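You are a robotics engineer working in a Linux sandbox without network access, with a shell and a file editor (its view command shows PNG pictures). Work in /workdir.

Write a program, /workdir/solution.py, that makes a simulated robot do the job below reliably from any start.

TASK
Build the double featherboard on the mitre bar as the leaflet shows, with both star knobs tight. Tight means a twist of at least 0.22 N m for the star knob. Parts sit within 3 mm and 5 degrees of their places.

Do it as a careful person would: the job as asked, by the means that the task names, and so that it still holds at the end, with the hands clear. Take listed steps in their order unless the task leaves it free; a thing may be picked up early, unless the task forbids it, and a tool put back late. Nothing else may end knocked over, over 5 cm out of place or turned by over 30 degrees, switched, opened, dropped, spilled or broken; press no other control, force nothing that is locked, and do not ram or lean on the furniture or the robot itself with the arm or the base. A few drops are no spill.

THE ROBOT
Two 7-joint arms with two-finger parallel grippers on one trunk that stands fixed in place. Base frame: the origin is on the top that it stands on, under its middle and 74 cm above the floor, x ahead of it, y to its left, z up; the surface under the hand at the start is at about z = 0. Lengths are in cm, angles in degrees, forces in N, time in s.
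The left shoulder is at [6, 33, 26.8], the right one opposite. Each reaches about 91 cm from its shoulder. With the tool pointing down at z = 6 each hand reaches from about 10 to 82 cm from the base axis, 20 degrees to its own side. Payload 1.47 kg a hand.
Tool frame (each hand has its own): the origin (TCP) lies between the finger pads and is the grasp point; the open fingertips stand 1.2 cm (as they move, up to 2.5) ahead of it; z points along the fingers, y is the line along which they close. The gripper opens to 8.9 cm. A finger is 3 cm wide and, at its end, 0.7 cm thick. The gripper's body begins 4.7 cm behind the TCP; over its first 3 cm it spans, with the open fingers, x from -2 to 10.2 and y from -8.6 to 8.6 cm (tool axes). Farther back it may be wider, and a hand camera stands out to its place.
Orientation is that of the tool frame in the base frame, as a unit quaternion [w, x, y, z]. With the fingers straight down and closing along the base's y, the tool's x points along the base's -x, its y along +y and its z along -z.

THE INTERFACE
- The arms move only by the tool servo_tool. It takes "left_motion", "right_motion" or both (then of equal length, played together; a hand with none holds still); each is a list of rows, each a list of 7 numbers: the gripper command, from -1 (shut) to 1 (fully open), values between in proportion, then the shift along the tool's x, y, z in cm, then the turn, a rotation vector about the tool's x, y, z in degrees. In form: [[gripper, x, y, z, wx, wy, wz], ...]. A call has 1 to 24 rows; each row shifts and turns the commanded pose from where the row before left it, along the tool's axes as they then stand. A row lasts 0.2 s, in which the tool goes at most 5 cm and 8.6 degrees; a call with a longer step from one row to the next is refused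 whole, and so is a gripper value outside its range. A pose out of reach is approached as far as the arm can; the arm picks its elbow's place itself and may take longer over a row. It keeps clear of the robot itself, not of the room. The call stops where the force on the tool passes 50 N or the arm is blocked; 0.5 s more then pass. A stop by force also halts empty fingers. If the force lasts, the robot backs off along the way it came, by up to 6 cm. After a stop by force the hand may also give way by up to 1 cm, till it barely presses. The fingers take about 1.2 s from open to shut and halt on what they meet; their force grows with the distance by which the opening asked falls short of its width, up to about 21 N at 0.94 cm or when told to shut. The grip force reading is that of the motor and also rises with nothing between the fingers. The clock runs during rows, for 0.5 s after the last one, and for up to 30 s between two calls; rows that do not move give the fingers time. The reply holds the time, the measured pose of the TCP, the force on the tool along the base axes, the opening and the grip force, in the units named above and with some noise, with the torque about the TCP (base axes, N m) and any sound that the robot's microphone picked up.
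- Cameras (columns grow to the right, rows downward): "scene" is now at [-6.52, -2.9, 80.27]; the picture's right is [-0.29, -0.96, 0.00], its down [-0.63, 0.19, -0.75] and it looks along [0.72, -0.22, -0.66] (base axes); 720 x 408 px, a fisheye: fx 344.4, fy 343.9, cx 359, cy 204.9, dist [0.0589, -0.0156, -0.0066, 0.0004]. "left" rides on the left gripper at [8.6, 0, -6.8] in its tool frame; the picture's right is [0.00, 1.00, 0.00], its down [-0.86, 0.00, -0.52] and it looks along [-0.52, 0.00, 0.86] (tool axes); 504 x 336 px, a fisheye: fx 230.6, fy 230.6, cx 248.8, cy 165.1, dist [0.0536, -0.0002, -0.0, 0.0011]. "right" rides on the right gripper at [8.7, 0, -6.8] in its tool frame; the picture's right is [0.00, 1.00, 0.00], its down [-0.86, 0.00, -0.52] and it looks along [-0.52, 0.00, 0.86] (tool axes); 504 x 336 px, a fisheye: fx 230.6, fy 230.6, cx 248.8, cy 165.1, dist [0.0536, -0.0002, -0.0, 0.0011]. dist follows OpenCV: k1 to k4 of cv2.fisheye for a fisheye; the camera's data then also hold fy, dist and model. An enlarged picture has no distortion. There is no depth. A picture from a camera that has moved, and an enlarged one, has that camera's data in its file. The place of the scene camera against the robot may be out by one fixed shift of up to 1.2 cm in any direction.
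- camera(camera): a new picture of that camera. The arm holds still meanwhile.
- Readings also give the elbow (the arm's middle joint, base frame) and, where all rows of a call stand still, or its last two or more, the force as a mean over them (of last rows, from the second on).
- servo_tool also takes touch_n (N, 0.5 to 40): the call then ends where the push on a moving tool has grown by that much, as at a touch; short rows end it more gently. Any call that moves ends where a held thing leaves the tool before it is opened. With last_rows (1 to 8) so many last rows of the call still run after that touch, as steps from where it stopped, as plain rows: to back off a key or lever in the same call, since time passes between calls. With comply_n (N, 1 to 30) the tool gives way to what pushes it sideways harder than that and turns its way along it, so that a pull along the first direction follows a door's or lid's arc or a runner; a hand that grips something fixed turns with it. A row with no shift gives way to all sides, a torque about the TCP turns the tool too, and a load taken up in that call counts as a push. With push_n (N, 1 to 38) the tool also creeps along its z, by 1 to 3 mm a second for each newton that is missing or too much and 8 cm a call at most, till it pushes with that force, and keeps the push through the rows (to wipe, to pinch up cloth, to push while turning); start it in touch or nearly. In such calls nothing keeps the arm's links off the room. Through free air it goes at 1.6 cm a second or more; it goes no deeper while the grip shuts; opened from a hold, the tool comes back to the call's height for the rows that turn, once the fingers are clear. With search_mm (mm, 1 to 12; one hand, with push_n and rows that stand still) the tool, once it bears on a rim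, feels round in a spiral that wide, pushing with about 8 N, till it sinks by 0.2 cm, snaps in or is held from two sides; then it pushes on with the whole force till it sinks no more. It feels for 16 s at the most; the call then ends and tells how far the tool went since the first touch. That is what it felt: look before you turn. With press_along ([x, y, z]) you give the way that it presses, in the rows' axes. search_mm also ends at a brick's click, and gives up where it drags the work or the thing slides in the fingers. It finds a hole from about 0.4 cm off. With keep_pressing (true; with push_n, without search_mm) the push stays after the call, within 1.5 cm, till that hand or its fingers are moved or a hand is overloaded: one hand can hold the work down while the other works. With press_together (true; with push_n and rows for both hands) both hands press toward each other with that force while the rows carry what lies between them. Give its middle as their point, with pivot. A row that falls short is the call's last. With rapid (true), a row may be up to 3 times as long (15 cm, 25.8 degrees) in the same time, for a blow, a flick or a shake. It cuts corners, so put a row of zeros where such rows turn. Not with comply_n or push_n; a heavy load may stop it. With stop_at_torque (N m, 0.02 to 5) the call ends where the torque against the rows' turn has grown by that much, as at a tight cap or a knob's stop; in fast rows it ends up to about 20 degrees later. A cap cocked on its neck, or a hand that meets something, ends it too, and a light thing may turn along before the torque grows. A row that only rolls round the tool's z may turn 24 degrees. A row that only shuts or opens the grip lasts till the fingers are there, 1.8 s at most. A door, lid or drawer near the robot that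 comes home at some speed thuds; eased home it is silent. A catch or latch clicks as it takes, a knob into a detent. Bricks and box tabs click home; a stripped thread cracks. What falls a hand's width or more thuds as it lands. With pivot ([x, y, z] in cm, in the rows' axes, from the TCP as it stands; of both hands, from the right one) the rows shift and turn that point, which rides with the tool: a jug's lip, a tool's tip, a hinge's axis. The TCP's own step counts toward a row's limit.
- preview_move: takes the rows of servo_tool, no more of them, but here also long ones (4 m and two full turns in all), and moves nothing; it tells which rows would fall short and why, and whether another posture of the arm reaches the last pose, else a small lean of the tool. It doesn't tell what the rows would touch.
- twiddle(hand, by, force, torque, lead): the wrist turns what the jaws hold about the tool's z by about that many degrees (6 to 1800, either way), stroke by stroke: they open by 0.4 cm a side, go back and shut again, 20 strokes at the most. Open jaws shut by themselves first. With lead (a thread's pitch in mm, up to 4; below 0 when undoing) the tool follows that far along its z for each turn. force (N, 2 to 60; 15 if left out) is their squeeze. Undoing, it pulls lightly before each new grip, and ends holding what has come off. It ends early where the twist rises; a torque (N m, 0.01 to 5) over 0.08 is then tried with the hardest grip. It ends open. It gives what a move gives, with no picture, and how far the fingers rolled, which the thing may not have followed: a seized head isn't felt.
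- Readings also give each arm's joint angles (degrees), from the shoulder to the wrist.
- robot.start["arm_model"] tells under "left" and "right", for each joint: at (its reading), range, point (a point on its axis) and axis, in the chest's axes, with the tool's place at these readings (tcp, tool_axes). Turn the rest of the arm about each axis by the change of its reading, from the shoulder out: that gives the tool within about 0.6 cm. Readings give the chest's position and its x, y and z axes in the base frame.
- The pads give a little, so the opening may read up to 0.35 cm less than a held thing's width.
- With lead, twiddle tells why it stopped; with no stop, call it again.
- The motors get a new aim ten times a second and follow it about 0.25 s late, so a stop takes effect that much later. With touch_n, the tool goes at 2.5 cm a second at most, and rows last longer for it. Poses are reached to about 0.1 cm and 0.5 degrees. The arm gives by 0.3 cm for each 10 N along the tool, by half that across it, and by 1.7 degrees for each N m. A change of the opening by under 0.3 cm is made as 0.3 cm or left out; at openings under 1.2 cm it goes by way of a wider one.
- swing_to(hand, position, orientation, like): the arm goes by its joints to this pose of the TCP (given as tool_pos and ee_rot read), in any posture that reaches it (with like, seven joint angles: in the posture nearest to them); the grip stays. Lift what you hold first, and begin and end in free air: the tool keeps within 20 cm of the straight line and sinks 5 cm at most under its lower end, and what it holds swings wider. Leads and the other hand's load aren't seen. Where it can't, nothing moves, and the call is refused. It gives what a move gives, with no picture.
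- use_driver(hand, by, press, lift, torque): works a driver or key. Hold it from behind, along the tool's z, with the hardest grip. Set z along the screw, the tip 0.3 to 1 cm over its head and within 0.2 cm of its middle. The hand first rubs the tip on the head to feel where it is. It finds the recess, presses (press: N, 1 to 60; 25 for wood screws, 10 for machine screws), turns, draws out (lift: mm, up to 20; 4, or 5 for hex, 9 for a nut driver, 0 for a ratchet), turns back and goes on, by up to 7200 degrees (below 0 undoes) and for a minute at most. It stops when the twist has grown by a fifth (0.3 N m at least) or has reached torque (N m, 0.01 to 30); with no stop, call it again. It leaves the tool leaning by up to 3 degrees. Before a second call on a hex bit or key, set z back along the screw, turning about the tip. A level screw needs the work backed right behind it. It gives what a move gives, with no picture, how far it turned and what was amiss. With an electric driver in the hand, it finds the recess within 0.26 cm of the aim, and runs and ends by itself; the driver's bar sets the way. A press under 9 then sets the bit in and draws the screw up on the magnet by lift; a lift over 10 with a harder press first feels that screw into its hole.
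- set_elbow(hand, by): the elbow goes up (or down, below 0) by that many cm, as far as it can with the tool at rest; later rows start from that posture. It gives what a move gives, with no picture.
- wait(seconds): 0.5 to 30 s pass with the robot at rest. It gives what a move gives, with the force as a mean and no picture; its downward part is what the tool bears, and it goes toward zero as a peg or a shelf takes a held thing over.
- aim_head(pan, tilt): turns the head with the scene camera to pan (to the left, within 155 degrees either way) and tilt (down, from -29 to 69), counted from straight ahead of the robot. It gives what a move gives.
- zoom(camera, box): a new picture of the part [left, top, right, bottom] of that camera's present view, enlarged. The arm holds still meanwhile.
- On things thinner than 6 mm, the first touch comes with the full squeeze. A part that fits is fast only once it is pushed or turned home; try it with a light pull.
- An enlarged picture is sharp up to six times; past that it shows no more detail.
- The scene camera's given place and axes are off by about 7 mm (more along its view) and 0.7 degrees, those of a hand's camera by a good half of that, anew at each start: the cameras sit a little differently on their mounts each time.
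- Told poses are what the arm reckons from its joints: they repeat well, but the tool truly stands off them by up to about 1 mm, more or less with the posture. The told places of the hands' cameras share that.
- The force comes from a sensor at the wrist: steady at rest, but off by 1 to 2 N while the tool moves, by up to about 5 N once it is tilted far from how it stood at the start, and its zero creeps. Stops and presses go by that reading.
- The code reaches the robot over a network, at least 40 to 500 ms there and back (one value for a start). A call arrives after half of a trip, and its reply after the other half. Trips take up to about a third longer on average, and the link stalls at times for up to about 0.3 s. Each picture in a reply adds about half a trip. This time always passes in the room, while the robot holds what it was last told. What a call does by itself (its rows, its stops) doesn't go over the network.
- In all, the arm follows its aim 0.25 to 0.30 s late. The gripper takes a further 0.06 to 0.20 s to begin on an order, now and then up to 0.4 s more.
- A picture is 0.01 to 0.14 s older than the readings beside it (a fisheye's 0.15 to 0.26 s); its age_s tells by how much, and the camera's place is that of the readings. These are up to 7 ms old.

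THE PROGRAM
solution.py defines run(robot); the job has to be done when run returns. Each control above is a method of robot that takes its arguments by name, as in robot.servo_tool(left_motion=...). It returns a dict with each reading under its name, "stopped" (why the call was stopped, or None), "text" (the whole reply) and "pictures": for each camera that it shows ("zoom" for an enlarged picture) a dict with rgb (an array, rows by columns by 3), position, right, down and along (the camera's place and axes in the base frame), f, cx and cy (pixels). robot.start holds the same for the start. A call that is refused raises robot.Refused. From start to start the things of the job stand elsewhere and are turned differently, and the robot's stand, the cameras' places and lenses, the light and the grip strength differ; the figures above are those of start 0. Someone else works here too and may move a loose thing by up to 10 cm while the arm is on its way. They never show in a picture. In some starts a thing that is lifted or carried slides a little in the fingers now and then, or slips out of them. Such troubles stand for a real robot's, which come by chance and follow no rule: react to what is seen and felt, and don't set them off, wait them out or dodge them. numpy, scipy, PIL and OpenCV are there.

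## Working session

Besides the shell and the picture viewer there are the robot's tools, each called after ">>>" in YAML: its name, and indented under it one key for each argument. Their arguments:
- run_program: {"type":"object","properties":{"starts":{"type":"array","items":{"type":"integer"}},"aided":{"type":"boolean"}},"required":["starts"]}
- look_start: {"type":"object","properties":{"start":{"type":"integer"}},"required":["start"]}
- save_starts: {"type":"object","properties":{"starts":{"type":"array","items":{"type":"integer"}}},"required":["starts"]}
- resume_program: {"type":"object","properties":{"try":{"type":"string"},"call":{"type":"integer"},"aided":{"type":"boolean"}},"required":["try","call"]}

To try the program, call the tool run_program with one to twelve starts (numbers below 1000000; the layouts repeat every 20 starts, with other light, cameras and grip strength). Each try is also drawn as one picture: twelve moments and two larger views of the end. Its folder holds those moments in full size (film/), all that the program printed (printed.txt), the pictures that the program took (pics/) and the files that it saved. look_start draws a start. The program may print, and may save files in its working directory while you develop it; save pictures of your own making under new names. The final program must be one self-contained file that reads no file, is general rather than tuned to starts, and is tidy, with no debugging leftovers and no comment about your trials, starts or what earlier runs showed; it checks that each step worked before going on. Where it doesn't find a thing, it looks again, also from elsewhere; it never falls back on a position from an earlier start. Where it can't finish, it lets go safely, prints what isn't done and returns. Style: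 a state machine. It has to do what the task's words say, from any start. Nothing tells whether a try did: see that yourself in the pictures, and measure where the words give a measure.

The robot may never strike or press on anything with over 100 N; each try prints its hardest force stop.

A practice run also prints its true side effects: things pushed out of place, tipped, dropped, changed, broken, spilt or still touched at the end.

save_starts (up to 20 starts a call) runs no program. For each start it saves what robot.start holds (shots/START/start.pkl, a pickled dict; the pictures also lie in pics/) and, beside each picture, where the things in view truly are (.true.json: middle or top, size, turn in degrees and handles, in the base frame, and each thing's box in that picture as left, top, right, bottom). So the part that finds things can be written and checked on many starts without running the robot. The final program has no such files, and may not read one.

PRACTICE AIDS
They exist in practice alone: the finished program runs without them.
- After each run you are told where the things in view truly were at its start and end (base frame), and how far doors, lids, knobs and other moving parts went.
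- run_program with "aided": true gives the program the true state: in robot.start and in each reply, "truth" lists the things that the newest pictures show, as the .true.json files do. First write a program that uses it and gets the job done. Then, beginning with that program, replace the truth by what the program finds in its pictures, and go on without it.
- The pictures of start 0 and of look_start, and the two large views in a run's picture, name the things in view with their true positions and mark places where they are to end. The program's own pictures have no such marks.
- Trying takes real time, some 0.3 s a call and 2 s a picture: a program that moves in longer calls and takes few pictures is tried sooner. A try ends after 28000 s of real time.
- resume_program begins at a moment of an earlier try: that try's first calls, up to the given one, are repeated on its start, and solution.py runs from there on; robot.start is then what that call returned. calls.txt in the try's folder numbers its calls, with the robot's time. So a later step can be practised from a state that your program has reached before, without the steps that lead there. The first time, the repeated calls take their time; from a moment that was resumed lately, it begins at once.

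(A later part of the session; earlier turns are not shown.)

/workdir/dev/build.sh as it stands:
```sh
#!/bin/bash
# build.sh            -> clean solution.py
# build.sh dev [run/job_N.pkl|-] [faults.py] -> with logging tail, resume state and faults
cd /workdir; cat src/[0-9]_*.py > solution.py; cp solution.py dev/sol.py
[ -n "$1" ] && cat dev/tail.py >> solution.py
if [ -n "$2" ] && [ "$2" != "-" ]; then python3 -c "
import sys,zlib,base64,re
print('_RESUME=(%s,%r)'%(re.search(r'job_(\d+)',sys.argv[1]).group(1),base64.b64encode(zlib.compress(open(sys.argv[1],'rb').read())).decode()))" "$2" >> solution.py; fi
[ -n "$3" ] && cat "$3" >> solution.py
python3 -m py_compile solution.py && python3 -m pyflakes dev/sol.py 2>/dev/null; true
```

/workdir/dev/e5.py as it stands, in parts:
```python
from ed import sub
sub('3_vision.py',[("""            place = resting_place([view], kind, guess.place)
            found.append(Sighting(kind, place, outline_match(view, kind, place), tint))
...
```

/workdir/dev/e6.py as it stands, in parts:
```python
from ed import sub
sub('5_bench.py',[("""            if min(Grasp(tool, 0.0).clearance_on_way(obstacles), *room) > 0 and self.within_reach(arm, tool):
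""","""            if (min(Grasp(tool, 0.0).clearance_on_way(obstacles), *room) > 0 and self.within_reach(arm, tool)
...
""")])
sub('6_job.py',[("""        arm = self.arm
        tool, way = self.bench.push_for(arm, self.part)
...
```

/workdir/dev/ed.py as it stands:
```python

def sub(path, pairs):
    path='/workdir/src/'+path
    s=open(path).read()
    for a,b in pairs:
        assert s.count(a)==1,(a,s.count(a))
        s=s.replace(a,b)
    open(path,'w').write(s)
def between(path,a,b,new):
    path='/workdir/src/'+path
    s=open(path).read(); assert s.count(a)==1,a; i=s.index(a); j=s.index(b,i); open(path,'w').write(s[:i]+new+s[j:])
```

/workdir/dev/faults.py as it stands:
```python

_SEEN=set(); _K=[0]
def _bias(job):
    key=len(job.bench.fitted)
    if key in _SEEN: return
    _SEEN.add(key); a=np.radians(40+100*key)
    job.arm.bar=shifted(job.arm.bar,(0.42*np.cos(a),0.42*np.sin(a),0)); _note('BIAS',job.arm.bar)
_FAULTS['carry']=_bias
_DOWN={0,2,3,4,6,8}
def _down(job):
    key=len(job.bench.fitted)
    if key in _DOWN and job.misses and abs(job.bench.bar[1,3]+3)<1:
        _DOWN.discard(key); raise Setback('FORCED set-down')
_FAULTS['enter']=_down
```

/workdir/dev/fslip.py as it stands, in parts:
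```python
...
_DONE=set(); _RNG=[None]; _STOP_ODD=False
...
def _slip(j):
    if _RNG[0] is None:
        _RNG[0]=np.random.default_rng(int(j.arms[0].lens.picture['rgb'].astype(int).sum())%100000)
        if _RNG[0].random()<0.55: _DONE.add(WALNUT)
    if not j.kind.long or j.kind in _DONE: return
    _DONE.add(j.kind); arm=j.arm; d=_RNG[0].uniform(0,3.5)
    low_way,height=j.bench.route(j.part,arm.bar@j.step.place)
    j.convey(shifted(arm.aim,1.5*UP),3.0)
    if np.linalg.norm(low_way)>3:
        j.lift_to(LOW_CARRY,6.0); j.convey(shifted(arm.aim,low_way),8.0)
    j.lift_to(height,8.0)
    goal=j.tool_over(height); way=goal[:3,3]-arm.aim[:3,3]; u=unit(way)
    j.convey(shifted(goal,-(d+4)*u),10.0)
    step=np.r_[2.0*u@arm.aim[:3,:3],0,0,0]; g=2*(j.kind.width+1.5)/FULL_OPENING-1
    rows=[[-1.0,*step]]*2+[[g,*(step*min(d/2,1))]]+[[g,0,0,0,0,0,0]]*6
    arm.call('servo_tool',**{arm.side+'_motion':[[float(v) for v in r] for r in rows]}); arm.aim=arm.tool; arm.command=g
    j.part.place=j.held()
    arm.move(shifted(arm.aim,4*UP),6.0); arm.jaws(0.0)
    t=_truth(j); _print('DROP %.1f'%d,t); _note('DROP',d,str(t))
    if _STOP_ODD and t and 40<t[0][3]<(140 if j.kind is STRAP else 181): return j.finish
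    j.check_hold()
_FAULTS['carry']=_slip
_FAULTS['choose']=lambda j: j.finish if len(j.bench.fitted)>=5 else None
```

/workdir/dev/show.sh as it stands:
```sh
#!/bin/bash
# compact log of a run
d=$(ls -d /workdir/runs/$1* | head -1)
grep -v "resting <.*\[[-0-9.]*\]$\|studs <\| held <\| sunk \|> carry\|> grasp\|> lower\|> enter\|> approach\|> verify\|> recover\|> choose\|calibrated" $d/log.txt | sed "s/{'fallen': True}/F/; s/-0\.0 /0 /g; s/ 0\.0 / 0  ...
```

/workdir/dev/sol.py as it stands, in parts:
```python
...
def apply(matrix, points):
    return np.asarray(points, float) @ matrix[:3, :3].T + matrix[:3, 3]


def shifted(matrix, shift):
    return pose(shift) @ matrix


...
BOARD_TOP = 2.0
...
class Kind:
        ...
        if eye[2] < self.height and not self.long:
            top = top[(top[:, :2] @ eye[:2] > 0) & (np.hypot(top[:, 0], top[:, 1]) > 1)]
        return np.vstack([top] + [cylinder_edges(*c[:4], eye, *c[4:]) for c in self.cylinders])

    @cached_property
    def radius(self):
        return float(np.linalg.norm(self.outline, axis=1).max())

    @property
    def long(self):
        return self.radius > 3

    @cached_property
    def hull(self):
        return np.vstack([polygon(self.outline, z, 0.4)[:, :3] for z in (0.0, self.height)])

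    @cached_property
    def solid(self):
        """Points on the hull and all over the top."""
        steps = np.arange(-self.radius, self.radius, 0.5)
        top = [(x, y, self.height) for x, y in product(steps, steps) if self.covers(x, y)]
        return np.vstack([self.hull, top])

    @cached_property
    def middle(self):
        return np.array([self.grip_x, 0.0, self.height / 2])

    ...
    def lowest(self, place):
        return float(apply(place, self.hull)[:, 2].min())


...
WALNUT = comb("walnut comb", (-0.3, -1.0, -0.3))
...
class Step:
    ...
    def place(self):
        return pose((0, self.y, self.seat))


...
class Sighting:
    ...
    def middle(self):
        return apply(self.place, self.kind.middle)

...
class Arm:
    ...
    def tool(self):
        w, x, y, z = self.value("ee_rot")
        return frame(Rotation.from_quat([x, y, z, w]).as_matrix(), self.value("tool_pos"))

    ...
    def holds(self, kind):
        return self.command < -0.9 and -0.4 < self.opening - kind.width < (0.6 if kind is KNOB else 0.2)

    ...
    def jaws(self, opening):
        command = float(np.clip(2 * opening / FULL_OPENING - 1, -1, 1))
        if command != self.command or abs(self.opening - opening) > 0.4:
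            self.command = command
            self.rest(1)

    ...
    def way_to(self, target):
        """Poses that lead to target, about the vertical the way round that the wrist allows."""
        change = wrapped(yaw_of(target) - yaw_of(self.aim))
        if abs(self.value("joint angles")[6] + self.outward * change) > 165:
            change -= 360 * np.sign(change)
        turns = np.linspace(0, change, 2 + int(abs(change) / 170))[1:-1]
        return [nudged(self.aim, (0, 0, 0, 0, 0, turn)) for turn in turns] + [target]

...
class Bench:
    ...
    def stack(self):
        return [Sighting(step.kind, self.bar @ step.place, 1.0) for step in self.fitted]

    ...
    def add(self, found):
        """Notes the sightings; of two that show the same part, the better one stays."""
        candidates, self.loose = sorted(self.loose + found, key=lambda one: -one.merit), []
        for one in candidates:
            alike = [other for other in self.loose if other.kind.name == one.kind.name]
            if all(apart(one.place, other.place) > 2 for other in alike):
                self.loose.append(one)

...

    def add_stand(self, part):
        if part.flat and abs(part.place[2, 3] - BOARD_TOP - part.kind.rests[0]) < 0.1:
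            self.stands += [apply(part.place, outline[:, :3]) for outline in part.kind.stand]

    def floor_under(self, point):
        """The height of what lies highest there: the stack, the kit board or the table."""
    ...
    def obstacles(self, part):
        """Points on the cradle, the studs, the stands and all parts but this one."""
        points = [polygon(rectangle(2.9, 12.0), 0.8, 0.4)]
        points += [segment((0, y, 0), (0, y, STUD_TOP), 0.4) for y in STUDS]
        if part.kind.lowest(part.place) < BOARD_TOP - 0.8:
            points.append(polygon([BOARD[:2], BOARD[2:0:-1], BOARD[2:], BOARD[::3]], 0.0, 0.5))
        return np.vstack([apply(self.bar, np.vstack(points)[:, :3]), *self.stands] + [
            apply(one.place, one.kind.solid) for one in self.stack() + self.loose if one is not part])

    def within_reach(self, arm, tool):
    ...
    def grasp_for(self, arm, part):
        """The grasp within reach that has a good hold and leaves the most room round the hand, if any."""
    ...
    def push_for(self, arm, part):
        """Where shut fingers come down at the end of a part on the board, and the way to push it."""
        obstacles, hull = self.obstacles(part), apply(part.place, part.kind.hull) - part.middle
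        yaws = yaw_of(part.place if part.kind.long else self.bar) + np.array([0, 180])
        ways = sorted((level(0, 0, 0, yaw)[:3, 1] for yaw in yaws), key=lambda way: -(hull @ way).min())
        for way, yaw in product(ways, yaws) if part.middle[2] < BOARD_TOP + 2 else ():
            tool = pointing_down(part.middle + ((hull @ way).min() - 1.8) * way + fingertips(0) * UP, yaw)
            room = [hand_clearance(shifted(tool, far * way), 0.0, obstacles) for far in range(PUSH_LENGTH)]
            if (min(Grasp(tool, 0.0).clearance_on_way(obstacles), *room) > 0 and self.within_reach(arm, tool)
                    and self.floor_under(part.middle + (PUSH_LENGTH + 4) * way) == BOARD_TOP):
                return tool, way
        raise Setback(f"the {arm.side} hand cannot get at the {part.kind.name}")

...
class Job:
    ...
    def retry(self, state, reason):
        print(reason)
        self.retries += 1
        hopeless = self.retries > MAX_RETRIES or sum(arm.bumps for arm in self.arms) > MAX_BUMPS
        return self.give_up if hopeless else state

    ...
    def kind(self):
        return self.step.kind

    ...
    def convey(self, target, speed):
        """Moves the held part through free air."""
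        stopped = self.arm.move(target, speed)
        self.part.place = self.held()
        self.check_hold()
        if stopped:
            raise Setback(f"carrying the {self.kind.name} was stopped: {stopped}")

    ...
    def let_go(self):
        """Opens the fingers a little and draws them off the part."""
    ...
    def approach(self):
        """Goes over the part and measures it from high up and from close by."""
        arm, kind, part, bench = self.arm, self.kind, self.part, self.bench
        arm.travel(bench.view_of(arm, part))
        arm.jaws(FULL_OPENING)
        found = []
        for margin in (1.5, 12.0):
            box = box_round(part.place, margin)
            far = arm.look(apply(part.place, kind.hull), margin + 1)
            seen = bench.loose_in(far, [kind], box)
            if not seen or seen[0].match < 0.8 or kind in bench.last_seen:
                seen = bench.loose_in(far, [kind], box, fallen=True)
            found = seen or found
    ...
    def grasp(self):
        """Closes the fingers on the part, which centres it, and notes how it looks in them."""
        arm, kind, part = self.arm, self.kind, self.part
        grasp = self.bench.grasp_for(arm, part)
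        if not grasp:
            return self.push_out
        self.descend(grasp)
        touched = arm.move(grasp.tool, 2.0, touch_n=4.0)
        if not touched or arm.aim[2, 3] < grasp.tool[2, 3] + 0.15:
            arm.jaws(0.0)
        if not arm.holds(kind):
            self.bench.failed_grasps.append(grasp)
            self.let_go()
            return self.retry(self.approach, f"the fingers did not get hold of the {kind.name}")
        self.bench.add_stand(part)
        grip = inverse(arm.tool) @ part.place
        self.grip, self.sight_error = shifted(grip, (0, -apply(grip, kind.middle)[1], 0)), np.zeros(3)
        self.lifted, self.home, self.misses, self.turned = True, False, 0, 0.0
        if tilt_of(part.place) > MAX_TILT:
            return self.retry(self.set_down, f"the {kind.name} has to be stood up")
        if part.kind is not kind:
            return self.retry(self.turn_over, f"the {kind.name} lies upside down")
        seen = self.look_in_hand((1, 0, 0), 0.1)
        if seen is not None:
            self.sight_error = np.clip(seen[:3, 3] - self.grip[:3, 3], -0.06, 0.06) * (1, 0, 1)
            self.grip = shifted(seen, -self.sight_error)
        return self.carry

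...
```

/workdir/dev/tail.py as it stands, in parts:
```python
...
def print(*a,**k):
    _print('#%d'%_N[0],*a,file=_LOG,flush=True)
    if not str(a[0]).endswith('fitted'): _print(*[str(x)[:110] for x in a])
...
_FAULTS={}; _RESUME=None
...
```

```bash
cd /workdir && dev/show.sh 048_start7403 150 | sed -n '/DROP/,$p' | grep -v "loose  \[" | head -42; grep -v "truth\|zoom" runs/048_start7403/trace.txt | awk '$1>190 && $1<212' | cut -c1-170
```

```text
  #175 DROP 2.94 [('maple ', [34.5, 3.3, 4.1], -90.0, 32)]
#175 the maple comb slipped in the fingers or out of them
  #183 verify <-0.03 0.03 0.00|0 0 -0.1> 0.22 absent: [0.19]
  #192 loose F []
  #193 loose F [maple <32.92 4.09 3.91|0.6 31.2 0.4> m0.81 t2.14]
#193 the maple comb has moved
  #198 grasp_for <35.67 4.21 6.14|8.5 40.5 91.6> 7.20
  #202 loose F [maple <33.03 4.00 4.09|0.1 31.4 0.1> m0.95 t2.50]
  #202 grasp_for <35.68 4.73 6.14|39.0 9.0 81.1> 7.20
  #208 resting <33.01 4.01 4.06|-0.2 31.6 0.1> [0.95 0.96]
  #208 resting <32.70 3.92 2.00|0 0 0.4> [0.43 0.16]
  #208 resting <33.93 4.05 4.53|0 0 0.1> [0.68 0.41]
  #208 grasp_for <35.70 4.74 6.15|39.3 8.9 81.0> 7.20
#212 the fingers did not get hold of the maple comb
  #212 grasp_for <35.71 2.40 6.15|39.3 8.9 81.0> 7.20
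  #215 loose F [maple <33.02 4.07 4.06|0 31.3 0.1> m0.94 t1.62]
  #215 grasp_for <35.69 3.35 6.14|9.1 40.1 91.9> 7.20
  #221 resting <32.99 4.08 4.13|0.1 32.5 0.0> [0.94 0.93]
  #221 resting <32.87 3.51 2.00|0 0 -0.7> [0.39 0.26]
  #221 resting <33.72 4.49 4.53|0 0 0.5> [0.41 0.14]
#221 > push_out 
#221 the right hand cannot get at the maple comb
#223 > survey 
  #229 loose F [maple <33.07 4.01 3.87|-1.3 30.7 -1.0> m0.81 t2.00]
  #229 loose F []
  #229 grasp_for <35.76 4.14 6.06|9.5 38.5 93.2> 7.20
  #232 loose F [maple <33.02 4.02 4.07|0.3 31.2 0.1> m0.96 t2.53]
  #232 grasp_for <35.67 3.29 6.14|8.8 40.2 91.9> 7.20
  #237 resting <33.02 4.02 4.09|0 31.2 0.1> [0.96 0.96]
  #237 resting <32.52 4.05 2.00|0 0 -0.2> [0.15 0.32]
  #237 resting <33.93 4.01 4.53|0 0 0.0> [0.68 0.41]
  #237 grasp_for <35.66 3.30 6.14|9.1 40.0 92.0> 7.20
#241 the fingers did not get hold of the maple comb
  #241 grasp_for <35.66 4.75 6.14|-9.0 40.0 -92.1> 7.20
  #245 loose F [maple <32.99 4.09 3.98|0.2 31.1 0.2> m0.96 t2.41]
  #245 grasp_for <35.69 5.72 6.13|8.8 40.0 91.9> 7.20
  #251 resting <33.03 4.04 4.10|0 31.2 0.1> [0.96 0.95]
  #251 resting <32.69 4.34 2.00|0 0 -0.4> [0.41 0.28]
  #251 resting <33.67 3.94 4.53|0 0 0.0> [0.16 0.16]
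  #251 grasp_for <35.66 5.66 6.14|9.0 40.0 91.9> 7.20
#255 the fingers did not get hold of the maple comb
  #255 grasp_for <35.67 3.31 6.14|-39.0 8.8 -81.4> 7.20
191 servo_tool left 315.6 [30.16, 6.15, 19.96] F [-0.3, 0.0, 0.0] T [0.0, -0.04, 0.02] w 8.88 e 28.01 j4 140.0 j7 -63.1 g 0.1  
194 swing_to left 339.6 [35.47, 34.0, 24.0] F [-0.2, -0.1, 0.1] T [0.02, -0.03, -0.01] w 8.88 e 25.89 j4 146.6 j7 77.1 g 0.1  
195 swing_to right 343.0 [28.45, 7.07, 19.99] F [-0.1, 0.0, 0.5] T [0.0, -0.02, 0.01] w 8.84 e -28.5 j4 121.9 j7 -29.4 g 0.0  
196 servo_tool right 344.1 [28.55, 6.98, 16.05] F [-0.1, -0.1, 0.7] T [0.01, -0.02, 0.01] w 8.88 e -27.41 j4 125.6 j7 -28.8 g 0.0  
197 servo_tool right 345.2 [28.53, 6.99, 16.01] F [-0.1, -0.1, 0.5] T [0.02, -0.01, 0.01] w 8.84 e -27.41 j4 125.6 j7 -28.8 g 0.1  
199 servo_tool right 347.3 [28.53, 6.9, 19.98] F [-0.1, 0.1, 0.4] T [-0.02, -0.02, 0.0] w 8.84 e -28.61 j4 122.2 j7 -29.5 g 0.0  
200 swing_to right 349.0 [37.41, 2.95, 20.01] F [0.1, -0.1, 0.4] T [0.0, -0.04, 0.0] w 8.84 e -26.32 j4 110.6 j7 -67.0 g 0.1  
201 servo_tool right 350.2 [37.4, 2.95, 20.01] F [0.0, -0.1, 0.4] T [0.0, -0.05, 0.0] w 8.84 e -26.32 j4 110.7 j7 -67.0 g 0.0  
203 swing_to right 359.7 [37.41, 5.94, 19.98] F [-0.2, 0.2, 0.4] T [0.03, -0.06, 0.03] w 8.84 e -15.99 j4 64.3 j7 -48.6 g 0.2  
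204 servo_tool right 361.0 [37.4, 5.92, 19.96] F [-0.2, 0.2, 0.3] T [0.03, -0.06, 0.03] w 7.25 e -15.99 j4 64.3 j7 -48.7 g 0.0  
205 servo_tool right 362.1 [37.39, 5.92, 14.94] F [-0.3, 0.1, 0.4] T [0.05, -0.07, 0.02] w 7.25 e -15.61 j4 69.9 j7 -49.4 g 0.1  
206 servo_tool right 365.5 [37.4, 5.87, 8.98] F [-0.1, 0.1, 0.5] T [0.05, -0.06, 0.02] w 7.25 e -14.91 j4 74.2 j7 -50.2 g 0.1  
207 servo_tool right 366.6 [37.4, 5.88, 9.0] F [-0.2, 0.1, 0.4] T [0.05, -0.07, 0.02] w 7.25 e -14.91 j4 74.2 j7 -50.2 g 0.1  
209 servo_tool right 368.5 [37.4, 5.88, 9.0] F [-0.3, 0.1, 0.5] T [0.06, -0.09, 0.02] w 7.25 e -14.91 j4 74.2 j7 -50.2 g 0.0  
210 servo_tool right 370.9 [36.26, 5.05, 7.09] F [-0.4, 0.1, 1.1] T [0.04, -0.11, 0.03] w 7.25 e -15.19 j4 80.5 j7 -50.4 g 0.0 stopped in row 9 (right hand): the force on
211 servo_tool right 372.5 [37.44, 5.88, 9.04] F [-0.4, 0.1, 0.4] T [0.05, -0.09, 0.03] w 7.25 e -15.01 j4 74.1 j7 -50.0 g 0.1  
```

```bash
cd /workdir && dev/show.sh 048_start7416 150 | sed -n '/upside/,/DROP/p' | grep -v "loose  \[\]" | head -24; n=$(grep -m1 "turn_over" runs/048_start7416/log.txt | grep -o "[0-9]*" | head -1); grep -v "truth\|zoom" runs/048_start7416/trace.txt | awk -v n=$n '$1>n-3 && $1<n+12' | cut -c1-190; echo; dev/show.sh 048_start7414 150 | sed -n '/DROP/,/upside/p' | grep -v "loose  \[\]\|resting" | head -24;  grep -v "truth\|zoom" runs/048_start7414/trace.txt | awk '$1>95 && $1<145' | grep stopped | cut -c1-150; dev/show.sh 048_start7423 150 | sed -n '/DROP/,/upside/p' | grep -v "loose  \[\|resting" | head -14
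```

```text
#217 the maple comb lies upside down
#217 > turn_over 
#218 the maple comb slipped in the fingers or out of them
  #230 verify <0.03 -0.00 -0.01|0 0 -0.1> 0.21 absent: [0.13]
  #235 loose F [maple ~<36.55 -22.72 2.00|0 0 -179.5> m0.97 t2.23]
  #240 resting <36.55 -22.76 2.00|0 0 -179.5> [0.98 0.97]
  #240 resting <36.72 -23.30 0.00|0 0 -179.7> [0.52 0.33]
#243 the maple comb lies upside down
#243 > turn_over 
#254 > set_down 
  #255 rest_for <40.39 12.97 4.31|0 0 -90.2>
  #272 loose  [maple <41.51 9.44 1.89|0 0 179.7> m0.98 t1.38]
  #272 loose F [maple <41.51 9.44 1.89|0 0 179.7> m0.98 t1.38]
  #277 resting <41.49 9.37 2.00|0 0 179.7> [0.96 0.95]
  #277 resting <41.75 10.06 0.00|0 0 179.4> [0.48 0.30]
  #300 verify <0.04 -0.15 -0.03|0 0 -0.0> 0.86 absent: [0.09]
#300 maple comb fitted
  #312 loose  [clamp <40.46 -8.01 2.81|0 0 -0.0> m0.95 t0.98]
  #317 resting <40.51 -7.97 2.80|0 0 0.1> [0.95 0.95]
  #317 resting <40.51 -7.97 2.80|0 0 0.1> [0.95 0.95]
  #317 resting <40.41 -7.69 3.84|-0.5 0.2 0.1> [0.61 0.44]
  #328 DROP 3.49 [('clamp ', [30.8, -8.0, 8.6], -91.0, 6)]
215 servo_tool right 376.7 [35.46, -22.73, 7.82] F [0.2, 0.0, 0.2] T [-0.02, 0.03, 0.01] w 7.25 e -27.9 j4 159.3 j7 -85.5 g 0.1  
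216 servo_tool right 379.1 [35.48, -22.71, 4.26] F [0.1, -0.1, 0.2] T [0.01, 0.02, 0.02] w 7.25 e -29.23 j4 160.7 j7 -80.6 g 0.1  
217 servo_tool right 381.0 [35.46, -22.72, 4.27] F [-0.3, -0.1, 1.1] T [0.12, 0.02, 0.04] w 5.59 e -29.2 j4 160.7 j7 -81.3 g 27.3  
218 servo_tool right 382.5 [35.45, -22.71, 8.11] F [0.2, 0.1, -0.1] T [-0.02, 0.02, 0.01] w 2.33 e -28.01 j4 159.4 j7 -85.8 g 1.8 stopped in row 6 (right hand): the held thing left the tool;
219 servo_tool right 383.7 [35.46, -22.69, 8.1] F [0.1, 0.0, 0.1] T [-0.01, 0.01, 0.02] w 0.0 e -27.98 j4 159.3 j7 -85.8 g 21.4  
220 servo_tool right 385.3 [35.46, -22.69, 8.1] F [0.2, 0.1, 0.1] T [-0.02, 0.02, 0.02] w 0.0 e -27.98 j4 159.3 j7 -85.8 g 21.5  
221 servo_tool right 386.5 [35.46, -22.69, 8.09] F [0.2, 0.1, 0.1] T [-0.02, 0.02, 0.01] w 1.18 e -27.98 j4 159.3 j7 -85.8 g 0.0  
222 servo_tool right 387.3 [35.46, -22.69, 8.09] F [0.2, 0.0, 0.0] T [0.0, 0.02, 0.01] w 1.18 e -27.98 j4 159.3 j7 -85.8 g 0.1  
223 servo_tool right 389.3 [35.44, -22.67, 16.09] F [0.0, 0.0, 0.1] T [-0.01, 0.0, 0.01] w 1.18 e -27.31 j4 153.3 j7 -87.5 g 0.1  
224 servo_tool right 391.1 [35.45, -22.68, 16.06] F [0.1, 0.1, 0.1] T [-0.02, 0.01, 0.0] w 8.88 e -27.3 j4 153.3 j7 -87.4 g 0.0  
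225 servo_tool right 392.1 [35.4, -22.76, 19.96] F [0.5, -0.4, 0.0] T [0.04, 0.07, 0.01] w 8.88 e -26.8 j4 149.1 j7 -88.3 g 0.0  
226 swing_to right 393.5 [28.42, -7.93, 20.0] F [0.4, -0.1, 0.2] T [0.01, 0.05, 0.01] w 8.88 e -28.7 j4 144.2 j7 -65.3 g 0.1  
227 servo_tool right 394.5 [28.48, -7.97, 16.03] F [0.5, 0.1, -0.1] T [-0.02, 0.07, 0.02] w 8.88 e -28.41 j4 148.1 j7 -64.8 g 0.1  
228 servo_tool right 395.5 [28.47, -7.98, 16.02] F [0.2, -0.2, 0.2] T [0.03, 0.02, 0.01] w 8.88 e -28.41 j4 148.2 j7 -64.8 g 0.0  

  #73 DROP 1.31 [('walnut', [34.8, -14.0, 3.1], -95.0, 171)]
#73 the walnut comb slipped in the fingers or out of them
  #81 verify <0.01 -0.01 -0.00|0 0 -0.5> 0.06 absent: [0.31]
  #90 loose F []
  #91 loose F [walnut~<35.76 -13.17 2.42|22.0 -3.0 174.1> m0.78 t1.10]
#91 the walnut comb has moved
  #91 grasp_for <35.09 -15.28 5.26|18.0 5.4 92.5> 7.20
  #94 loose F [walnut~<35.98 -13.26 2.21|14.0 -1.8 174.3> m0.96 t0.96]
  #94 grasp_for <35.17 -13.22 4.72|6.4 8.3 94.9> 6.50
  #100 grasp_for <35.17 -13.21 4.70|6.5 7.7 95.0> 6.50
#104 the fingers did not get hold of the walnut comb
  #104 grasp_for <34.94 -15.70 4.70|6.5 7.7 95.0> 6.50
  #107 loose F [walnut~<35.92 -13.28 2.18|15.8 -1.7 174.2> m0.96 t0.99]
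  #107 grasp_for <35.38 -11.68 5.14|23.7 -6.1 92.0> 6.50
  #113 grasp_for <34.91 -15.71 4.67|6.4 7.2 95.0> 7.20
#121 the fingers did not get hold of the walnut comb
  #121 grasp_for <35.14 -13.22 4.67|-7.0 6.3 -84.6> 6.50
  #125 loose F [walnut~<35.95 -13.27 2.17|14.9 -0.3 174.2> m0.95 t1.15]
  #125 grasp_for <35.39 -11.63 5.11|24.0 -7.3 92.2> 6.50
  #131 grasp_for <35.15 -13.19 4.69|-7.3 6.5 -84.6> 6.50
#138 the fingers did not get hold of the walnut comb
  #138 grasp_for <35.35 -11.63 5.07|23.1 -7.7 92.4> 6.50
  #142 loose F [walnut~<35.85 -13.01 2.53|22.3 -3.7 173.7> m0.81 t0.90]
  #142 grasp_for <35.17 -15.14 5.35|-5.8 17.5 -85.7> 6.50
102 servo_tool right 183.6 [35.3, -13.27, 5.5] F [-0.6, -0.3, 0.3] T [0.05, -0.05, -0.02] w 6.46 e -30.52 j4 146.5 j7 -58.9 g 0.1 stopped in row 9 (ri
119 servo_tool right 216.1 [34.88, -15.68, 5.28] F [-1.1, -0.7, 1.7] T [0.08, -0.09, -0.03] w 7.2 e -30.3 j4 149.8 j7 -63.0 g 0.0 stopped in row 9 (ri
136 servo_tool right 257.5 [35.31, -13.22, 5.47] F [-0.9, -0.8, 1.1] T [0.07, -0.08, -0.02] w 6.46 e -30.78 j4 146.4 j7 122.4 g 0.1 stopped in row 9 (
  #175 DROP 0.84 [('maple ', [35.3, 5.6, 3.9], -90.0, 152)]
#175 the maple comb slipped in the fingers or out of them
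  #183 verify <0.02 0.01 0.00|0 0 -0.2> 0.33 absent: [0.13]
  #192 loose F []
  #193 loose F [maple ~<36.02 6.42 2.67|42.8 0.7 174.4> m0.92 t2.01]
#193 the maple comb has moved
  #196 loose F [maple ~<35.98 6.43 2.78|43.3 1.0 174.6> m0.97 t2.14]
#196 > push_out 
#196 the left hand cannot get at the maple comb
#196 > survey 
  #201 loose F [maple ~<35.98 6.29 2.78|-45.1 3.3 -171.8> m0.85 t0.88]
  #201 loose F []
  #204 loose F [maple ~<35.98 6.42 2.73|43.5 1.0 174.6> m0.97 t2.11]
#204 > push_out 
```

```bash
cd /workdir/dev && cat > e7.py <<'EOF'
from ed import sub
sub('3_vision.py',[("""    @property
    def merit(self):
        return self.match + 0.5 * min(self.tint, 1.0) + 0.1 * (self.flat and not self.kind.long)
""","""    @property
    def stand(self):
        \"\"\"Outlines of what the part is laid out on, if it lies at the height for that.\"\"\"
        laid_out = self.flat and abs(self.place[2, 3] - BOARD_TOP - self.kind.rests[0]) < 0.15
        return [apply(self.place, outline[:, :3]) for outline in self.kind.stand if laid_out]

    @property
    def merit(self):
        usual = 0.1 * (self.flat and not self.kind.long) + 0.06 * bool(self.stand)
        return self.match + 0.5 * min(self.tint, 1.0) + usual
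""")])
sub('5_bench.py',[("""    def add_stand(self, part):
        if part.flat and abs(part.place[2, 3] - BOARD_TOP - part.kind.rests[0]) < 0.1:
            self.stands += [apply(part.place, outline[:, :3]) for outline in part.kind.stand]

""",""),
("""        return np.vstack([apply(self.bar, np.vstack(points)[:, :3]), *self.stands] + [
            apply(one.place, one.kind.solid) for one in self.stack() + self.loose if one is not part])
""","""        others = [one for one in self.stack() + self.loose if one is not part]
        return np.vstack([apply(self.bar, np.vstack(points)[:, :3]), *self.stands]
                         + [np.vstack([apply(one.place, one.kind.solid), *one.stand]) for one in others])
"""),
("""        for way, yaw in product(ways, yaws) if part.middle[2] < BOARD_TOP + 2 else ():
""","""        for way, yaw in product(ways, yaws) if part.kind.lowest(part.place) < BOARD_TOP + 1 else ():
""")])
sub('6_job.py',[("""        if not touched or arm.aim[2, 3] < grasp.tool[2, 3] + 0.15:
            arm.jaws(0.0)
        if not arm.holds(kind):
            self.bench.failed_grasps.append(grasp)
            self.let_go()
            return self.retry(self.approach, f"the fingers did not get hold of the {kind.name}")
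        self.bench.add_stand(part)
""","""        if not touched or arm.aim[2, 3] < grasp.tool[2, 3] + max(0.15, 0.4 * kind.height * kind.long):
            arm.jaws(0.0)
        if not arm.holds(kind):
            bench.failed_grasps.append(grasp)
            self.let_go()
            state = self.push_out if kind.long and len(bench.failed_grasps) % 3 == 0 else self.approach
            return self.retry(state, f"the fingers did not get hold of the {kind.name}")
        bench.stands += part.stand
"""),
("""        arm, kind, part = self.arm, self.kind, self.part
        grasp = self.bench.grasp_for(arm, part)
""","""        arm, kind, part, bench = self.arm, self.kind, self.part, self.bench
        grasp = bench.grasp_for(arm, part)
""")])
EOF
python3 e7.py; cd ..; dev/build.sh; awk 'length>110' dev/sol.py; grep -n "overlap" src/5_bench.py; python3 dev/stat.py 042 | tail -30
```

```text
160:            overlap = fingertips(kind.width) - apply(inverse(grasp.tool), point)[2]
162:            if overlap > 0.12 and room > 0:
168:                options.append((cost - min(overlap, 0.5) - extra / 7, grasp))
042_start7400 verify [(0.62, '#146'), (0.66, '#114')] held (0.76, '#271') near [(0.02, '#260'), (0.07, '#228'), (0.14, '#297')] F 4.4 #311 tight ['1750', '1764'] miss [] slides []
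042_start7401 verify [(0.62, '#146'), (0.67, '#114')] held (0.78, '#238') near [(0.09, '#258'), (0.15, '#339'), (0.26, '#60')] F 6.1 #309 tight ['1749', '1748'] miss [] slides []
042_start7402 verify [(0.65, '#157'), (0.66, '#290')] held (0.76, '#249') near [(0.1, '#269'), (0.11, '#60'), (0.18, '#238')] F 5.2 #364 tight ['1749', '1748'] miss [] slides ['#361[0.01, 0.01, 0.2, 0.0, -0.1, 0.2]']
042_start7403 verify [(0.61, '#146'), (0.61, '#280')] held (0.63, '#270') near [(0.06, '#228'), (0.14, '#228'), (0.3, '#162')] F 4.6 #310 tight ['1750', '1739'] miss [] slides []
042_start7404 verify [(0.6, '#279'), (0.61, '#146')] held (0.74, '#299') near [(0.06, '#337'), (0.09, '#227'), (0.13, '#295')] F 4.0 #351 tight ['1750', '1746'] miss [] slides []
042_start7405 verify [(0.63, '#146'), (0.66, '#280')] held (0.77, '#270') near [(0.03, '#259'), (0.17, '#340'), (0.2, '#296')] F 5.9 #354 tight ['1749', '1763'] miss [] slides []
042_start7406 verify [(0.62, '#146'), (0.66, '#114')] held (0.77, '#306') near [(0.1, '#258'), (0.22, '#295'), (0.22, '#339')] F 6.1 #309 tight ['1749', '1748'] miss [] slides []
042_start7407 verify [(0.65, '#291'), (0.68, '#157')] held (0.77, '#318') near [(0.04, '#60'), (0.05, '#60'), (0.1, '#351')] F 5.4 #374 tight ['1750', '1748'] miss [] slides ['#214[-0.03, -0.0, 0.43, -0.6, -0.8, 0.1]']
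042_start7408 verify [(0.57, '#146'), (0.67, '#279')] held (0.75, '#238') near [(0.23, '#227'), (0.27, '#60'), (0.28, '#162')] F 5.9 #353 tight ['1763', '1758'] miss [] slides []
042_start7409 verify [(0.25, '#180'), (0.41, '#236')] held (0.29, '#258') near [(0.11, '#198'), (0.23, '#385'), (0.29, '#198')] F 7.4 #220 tight ['1750', '1748'] miss ['maple #209'] slides ['#135[-0.01, 0.0, -0.08, 0.1, 0.0, 0.0]', '#207[0.09, 0.03, -0.69, -1.9, -1.5, 0.4]', '#214[0.08, 0.02, -0.67, -1.4, -2.1, 0.7]', '#219[-0.23, -0.02, 1.91, 5.4, 5.2, 0.1]', '#223[-0.23, -0.02, 1.9, 5.4, 5.2, 0.2]', '#227[-0.4, 0.0, 1.98, -3.1, -3.2, -0.3]', '#263[0.03, -0.05, -0.57, 1.3, 1.8, 0.4]', '#293[-0.01, 0.0, 0.08, -0.8, -0.9, 0.1]']
042_start7414 verify [(0.62, '#279'), (0.64, '#146')] held (0.75, '#269') near [(0.1, '#227'), (0.11, '#258'), (0.3, '#124')] F 4.7 #358 tight ['1748', '1768'] miss [] slides ['#348[0.0, 0.0, 0.25, 0.0, -0.1, -0.1]']
042_start7416 verify [(0.63, '#146'), (0.63, '#279')] held (0.68, '#238') near [(0.15, '#227'), (0.15, '#337'), (0.18, '#258')] F 3.8 #351 tight ['1763', '1758'] miss [] slides ['#238[-0.01, 0.01, -0.15, -0.2, 0.0, 0.0]']
```

```bash
cd /workdir/dev && cat > e8.py <<'EOF'
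from ed import sub
sub('6_job.py',[("""        if not touched or arm.aim[2, 3] < grasp.tool[2, 3] + max(0.15, 0.4 * kind.height * kind.long):
""","""        leeway = 0.4 * kind.height if kind.long else 0.15
        if not touched or arm.aim[2, 3] < grasp.tool[2, 3] + leeway:
""")])
EOF
python3 e8.py; cd ..; ls runs/048_start7405/*.pkl runs/048_start7403/*.pkl | xargs -n1 basename | tr '\n' ' '; cat > dev/f_one.py <<'EOF'

_STOP_AT=[None]
def _one(j):
    if _STOP_AT[0] is None: _STOP_AT[0]=len(j.bench.fitted)+1
    return j.finish if len(j.bench.fitted)>=_STOP_AT[0] else None
_FAULTS['choose']=_one
EOF
dev/build.sh dev runs/048_start7403/job_183.pkl dev/f_one.py
```

```text
job_115.pkl job_147.pkl job_183.pkl job_193.pkl job_229.pkl job_273.pkl job_281.pkl job_289.pkl job_297.pkl job_305.pkl job_313.pkl job_47.pkl job_83.pkl state.pkl job_47.pkl job_81.pkl job_91.pkl state.pkl 
```

>>> resume_program:
  try: "runs/048_start7403"
  call: 183
  aided: true

```text
start 7403: the program ran to its end; ended at 597 s after 122 calls; force stops 0; side effects: none; picture: runs/049_start7403/film.png
truly, at the start (base frame, cm): walnut comb middle [41.7, 31.3, 2.8], turned -86.0 degrees; maple comb middle [41.7, -17.8, 2.8], turned -93.0 degrees; clamp strap middle [40.5, 7.0, 3.2], turned -90.0 degrees; spacer middle [31.5, 27.0, 3.1], turned -90.0 degrees; thick washer middle [25.0, 27.0, 3.3], turned -90.0 degrees; spacer middle [31.5, 33.0, 3.1], turned -90.0 degrees; thick washer middle [25.0, 33.0, 3.3], turned -90.0 degrees; star knob middle [29.5, -13.0, 3.4], turned -90.0 degrees; star knob middle [29.5, -20.5, 3.4], turned -90.0 degrees; mitre bar middle [28.5, 7.0, 6.1], turned -90.0 degrees; featherboard kit board middle [34.5, 7.0, 1.8], turned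 -90.0 degrees; featherboard leaflet middle [62.8, 8.6, 13.3], turned -90.0 degrees
truly, at the end (base frame, cm): walnut comb middle [29.6, 6.2, 3.7], turned -90.0 degrees; maple comb middle [29.7, 6.1, 7.5], turned -90.0 degrees; clamp strap middle [40.4, 7.0, 3.2], turned -89.0 degrees; spacer middle [28.4, 2.5, 5.6], turned -90.0 degrees; thick washer middle [25.0, 27.0, 3.3], turned -90.0 degrees; spacer middle [28.4, 11.5, 5.6], turned -88.0 degrees; thick washer middle [25.0, 33.0, 3.3], turned -90.0 degrees; star knob middle [29.5, -13.0, 3.4], turned -90.0 degrees; star knob middle [29.5, -20.5, 3.4], turned -90.0 degrees; mitre bar middle [28.5, 7.0, 6.1], turned -90.0 degrees; featherboard kit board middle [34.5, 7.0, 1.8], turned -90.0 degrees; featherboard leaflet middle [62.8, 8.6, 13.3], turned -90.0 degrees
the maple comb has moved
the fingers did not get hold of the maple comb
the fingers did not get hold of the maple comb
the fingers did not get hold of the maple comb
the fingers had no room at the maple comb
the fingers had no room at the maple comb
the featherboard is built
max left elbow y 28.71
```

```bash
cd /workdir && dev/show.sh 049_start7403 150 | grep -v "loose  \[\|resting\|grasp_for" | head -30; grep -v "truth\|zoom" runs/049_start7403/trace.txt | grep stopped | cut -c1-150; dev/build.sh dev runs/048_start7405/job_81.pkl dev/f_one.py
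```

```text
  #192 loose F []
  #193 loose F [maple <32.89 4.08 3.93|0.7 31.1 0.4> m0.80 t2.14]
#193 the maple comb has moved
  #202 loose F [maple <32.99 4.02 4.08|0.1 31.3 0.1> m0.95 t2.19]
#212 the fingers did not get hold of the maple comb
  #216 loose F [maple <32.99 4.02 4.06|0.2 31.2 0.1> m0.95 t2.08]
#225 the fingers did not get hold of the maple comb
  #228 loose F [maple <33.00 4.04 4.06|0.1 31.2 0.1> m0.94 t2.07]
#240 the fingers did not get hold of the maple comb
#240 > push_out 
#250 the fingers had no room at the maple comb
#250 > survey 
  #256 loose F [maple <33.88 1.43 1.96|0 0 -0.4> m0.71 t2.09]
  #256 loose F []
  #259 loose F [maple <33.90 1.47 1.92|0 0 -0.4> m0.95 t1.81]
#259 > push_out 
#268 the fingers had no room at the maple comb
#268 > survey 
  #277 loose F [maple <33.88 -12.85 1.95|0 0 -0.2> m0.99 t1.44]
  #302 verify <-0.03 -0.11 -0.05|0 0 -0.2> 0.85 absent: [0.09]
#302 maple comb fitted
#303 > finish 
#305 the featherboard is built
#305 max left elbow y 28.71
210 servo_tool right 367.5 [36.15, 5.08, 7.08] F [-0.6, 0.3, 1.1] T [0.05, -0.08, 0.03] w 7.25 e -15.09 j4 81.0 j7 -50.9 g 0.0 stopped in row 9 (right
223 servo_tool right 393.5 [36.06, 3.03, 6.95] F [-1.0, -0.2, 2.1] T [0.01, -0.11, -0.01] w 7.25 e -22.31 j4 117.7 j7 -78.1 g 0.0 stopped in row 9 (ri
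238 servo_tool right 428.4 [36.18, 5.13, 7.01] F [-0.5, 0.1, 0.6] T [0.06, -0.09, 0.03] w 7.25 e -14.98 j4 81.2 j7 129.5 g 0.0 stopped in row 8 (right
295 servo_tool right 583.0 [29.72, 9.69, 9.14] F [-0.4, 0.5, 0.6] T [0.02, -0.06, 0.01] w 5.61 e -23.79 j4 112.0 j7 -6.5 g 23.5 stopped in row 8 (righ
```

>>> resume_program:
  try: "runs/048_start7405"
  call: 81
  aided: true

```text
start 7405: the program ran to its end; ended at 331 s after 81 calls; force stops 0; side effects: none; picture: runs/050_start7405/film.png
truly, at the start (base frame, cm): walnut comb middle [41.8, 26.3, 2.8], turned -86.0 degrees; maple comb middle [41.7, -22.9, 2.8], turned -93.0 degrees; clamp strap middle [40.5, 2.0, 3.2], turned -90.0 degrees; spacer middle [31.5, 22.0, 3.1], turned -90.0 degrees; thick washer middle [25.0, 22.0, 3.3], turned -90.0 degrees; spacer middle [31.5, 28.0, 3.1], turned -90.0 degrees; thick washer middle [25.0, 28.0, 3.3], turned -90.0 degrees; star knob middle [29.5, -18.0, 3.4], turned -90.0 degrees; star knob middle [29.5, -25.5, 3.4], turned -90.0 degrees; featherboard leaflet middle [63.5, 0.5, 13.3], turned -92.0 degrees; featherboard kit board middle [34.5, 2.0, 1.8], turned -90.0 degrees; mitre bar middle [28.5, 2.0, 6.1], turned -90.0 degrees
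truly, at the end (base frame, cm): walnut comb middle [29.7, 1.1, 3.7], turned -90.0 degrees; maple comb middle [41.7, -22.9, 2.8], turned -93.0 degrees; clamp strap middle [40.5, 2.0, 3.2], turned -90.0 degrees; spacer middle [31.5, 22.0, 3.1], turned -90.0 degrees; thick washer middle [25.0, 22.0, 3.3], turned -90.0 degrees; spacer middle [31.5, 28.0, 3.1], turned -90.0 degrees; thick washer middle [25.0, 28.0, 3.3], turned -90.0 degrees; star knob middle [29.5, -18.0, 3.4], turned -90.0 degrees; star knob middle [29.5, -25.5, 3.4], turned -90.0 degrees; mitre bar middle [28.5, 2.0, 6.1], turned -90.0 degrees; featherboard kit board middle [34.5, 2.0, 1.8], turned -90.0 degrees; featherboard leaflet middle [63.5, 0.5, 13.3], turned -92.0 degrees
the walnut comb has moved
the walnut comb lies upside down
the featherboard is built
max left elbow y 32.48
```

```bash
cd /workdir && python3 - <<'EOF'
s=open('dev/fslip.py').read()
s=s.replace("""        if _RNG[0].random()<0.55: _DONE.add(WALNUT)
    if not j.kind.long or j.kind in _DONE: return
    _DONE.add(j.kind); arm=j.arm; d=_RNG[0].uniform(0,5.0)
""".replace('5.0','3.5'),"""        _DONE.update(set(range(9))-set(_RNG[0].choice(9,3,replace=False,p=np.array([1,2,2,1,1,2,2,2,2])/15).tolist()))
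    if len(j.bench.fitted) in _DONE: return
    _DONE.add(len(j.bench.fitted)); arm=j.arm; d=_RNG[0].uniform(0,9.0)
""")
s=s.replace("    j.convey(shifted(goal,-(d+4)*u),10.0)\n","    d=min(d,max(np.linalg.norm(way)-4,0))\n    for w in arm.way_to(shifted(goal,-(d+4)*u)): j.convey(w,10.0)\n")
s=s.replace("_FAULTS['choose']=lambda j: j.finish if len(j.bench.fitted)>=5 else None\n","")
open('dev/fslip2.py','w').write(s); print(s)
EOF
dev/build.sh dev - dev/fslip2.py; rm -rf old/src_pushout && cp -r src old/src_pushout
```

```text
# release a long part on the move, d cm short of its place
_DONE=set(); _RNG=[None]; _STOP_ODD=False
def _truth(j):
    r=j.arm.robot.camera(camera='scene')
    return [(t['name'][:6],t['centre'],t['yaw'],t['tilt']) for t in r['truth'] if t['name']==j.kind.name]
def _slip(j):
    if _RNG[0] is None:
        _RNG[0]=np.random.default_rng(int(j.arms[0].lens.picture['rgb'].astype(int).sum())%100000)
        _DONE.update(set(range(9))-set(_RNG[0].choice(9,3,replace=False,p=np.array([1,2,2,1,1,2,2,2,2])/15).tolist()))
    if len(j.bench.fitted) in _DONE: return
    _DONE.add(len(j.bench.fitted)); arm=j.arm; d=_RNG[0].uniform(0,9.0)
    low_way,height=j.bench.route(j.part,arm.bar@j.step.place)
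    j.convey(shifted(arm.aim,1.5*UP),3.0)
    if np.linalg.norm(low_way)>3:
        j.lift_to(LOW_CARRY,6.0); j.convey(shifted(arm.aim,low_way),8.0)
    j.lift_to(height,8.0)
    goal=j.tool_over(height); way=goal[:3,3]-arm.aim[:3,3]; u=unit(way)
    d=min(d,max(np.linalg.norm(way)-4,0))
    for w in arm.way_to(shifted(goal,-(d+4)*u)): j.convey(w,10.0)
    step=np.r_[2.0*u@arm.aim[:3,:3],0,0,0]; g=2*(j.kind.width+1.5)/FULL_OPENING-1
    rows=[[-1.0,*step]]*2+[[g,*(step*min(d/2,1))]]+[[g,0,0,0,0,0,0]]*6
    arm.call('servo_tool',**{arm.side+'_motion':[[float(v) for v in r] for r in rows]}); arm.aim=arm.tool; arm.command=g
    j.part.place=j.held()
    arm.move(shifted(arm.aim,4*UP),6.0); arm.jaws(0.0)
    t=_truth(j); _print('DROP %.1f'%d,t); _note('DROP',d,str(t))
    if _STOP_ODD and t and 40<t[0][3]<(140 if j.kind is STRAP else 181): return j.finish
    j.check_hold()
_FAULTS['carry']=_slip
```

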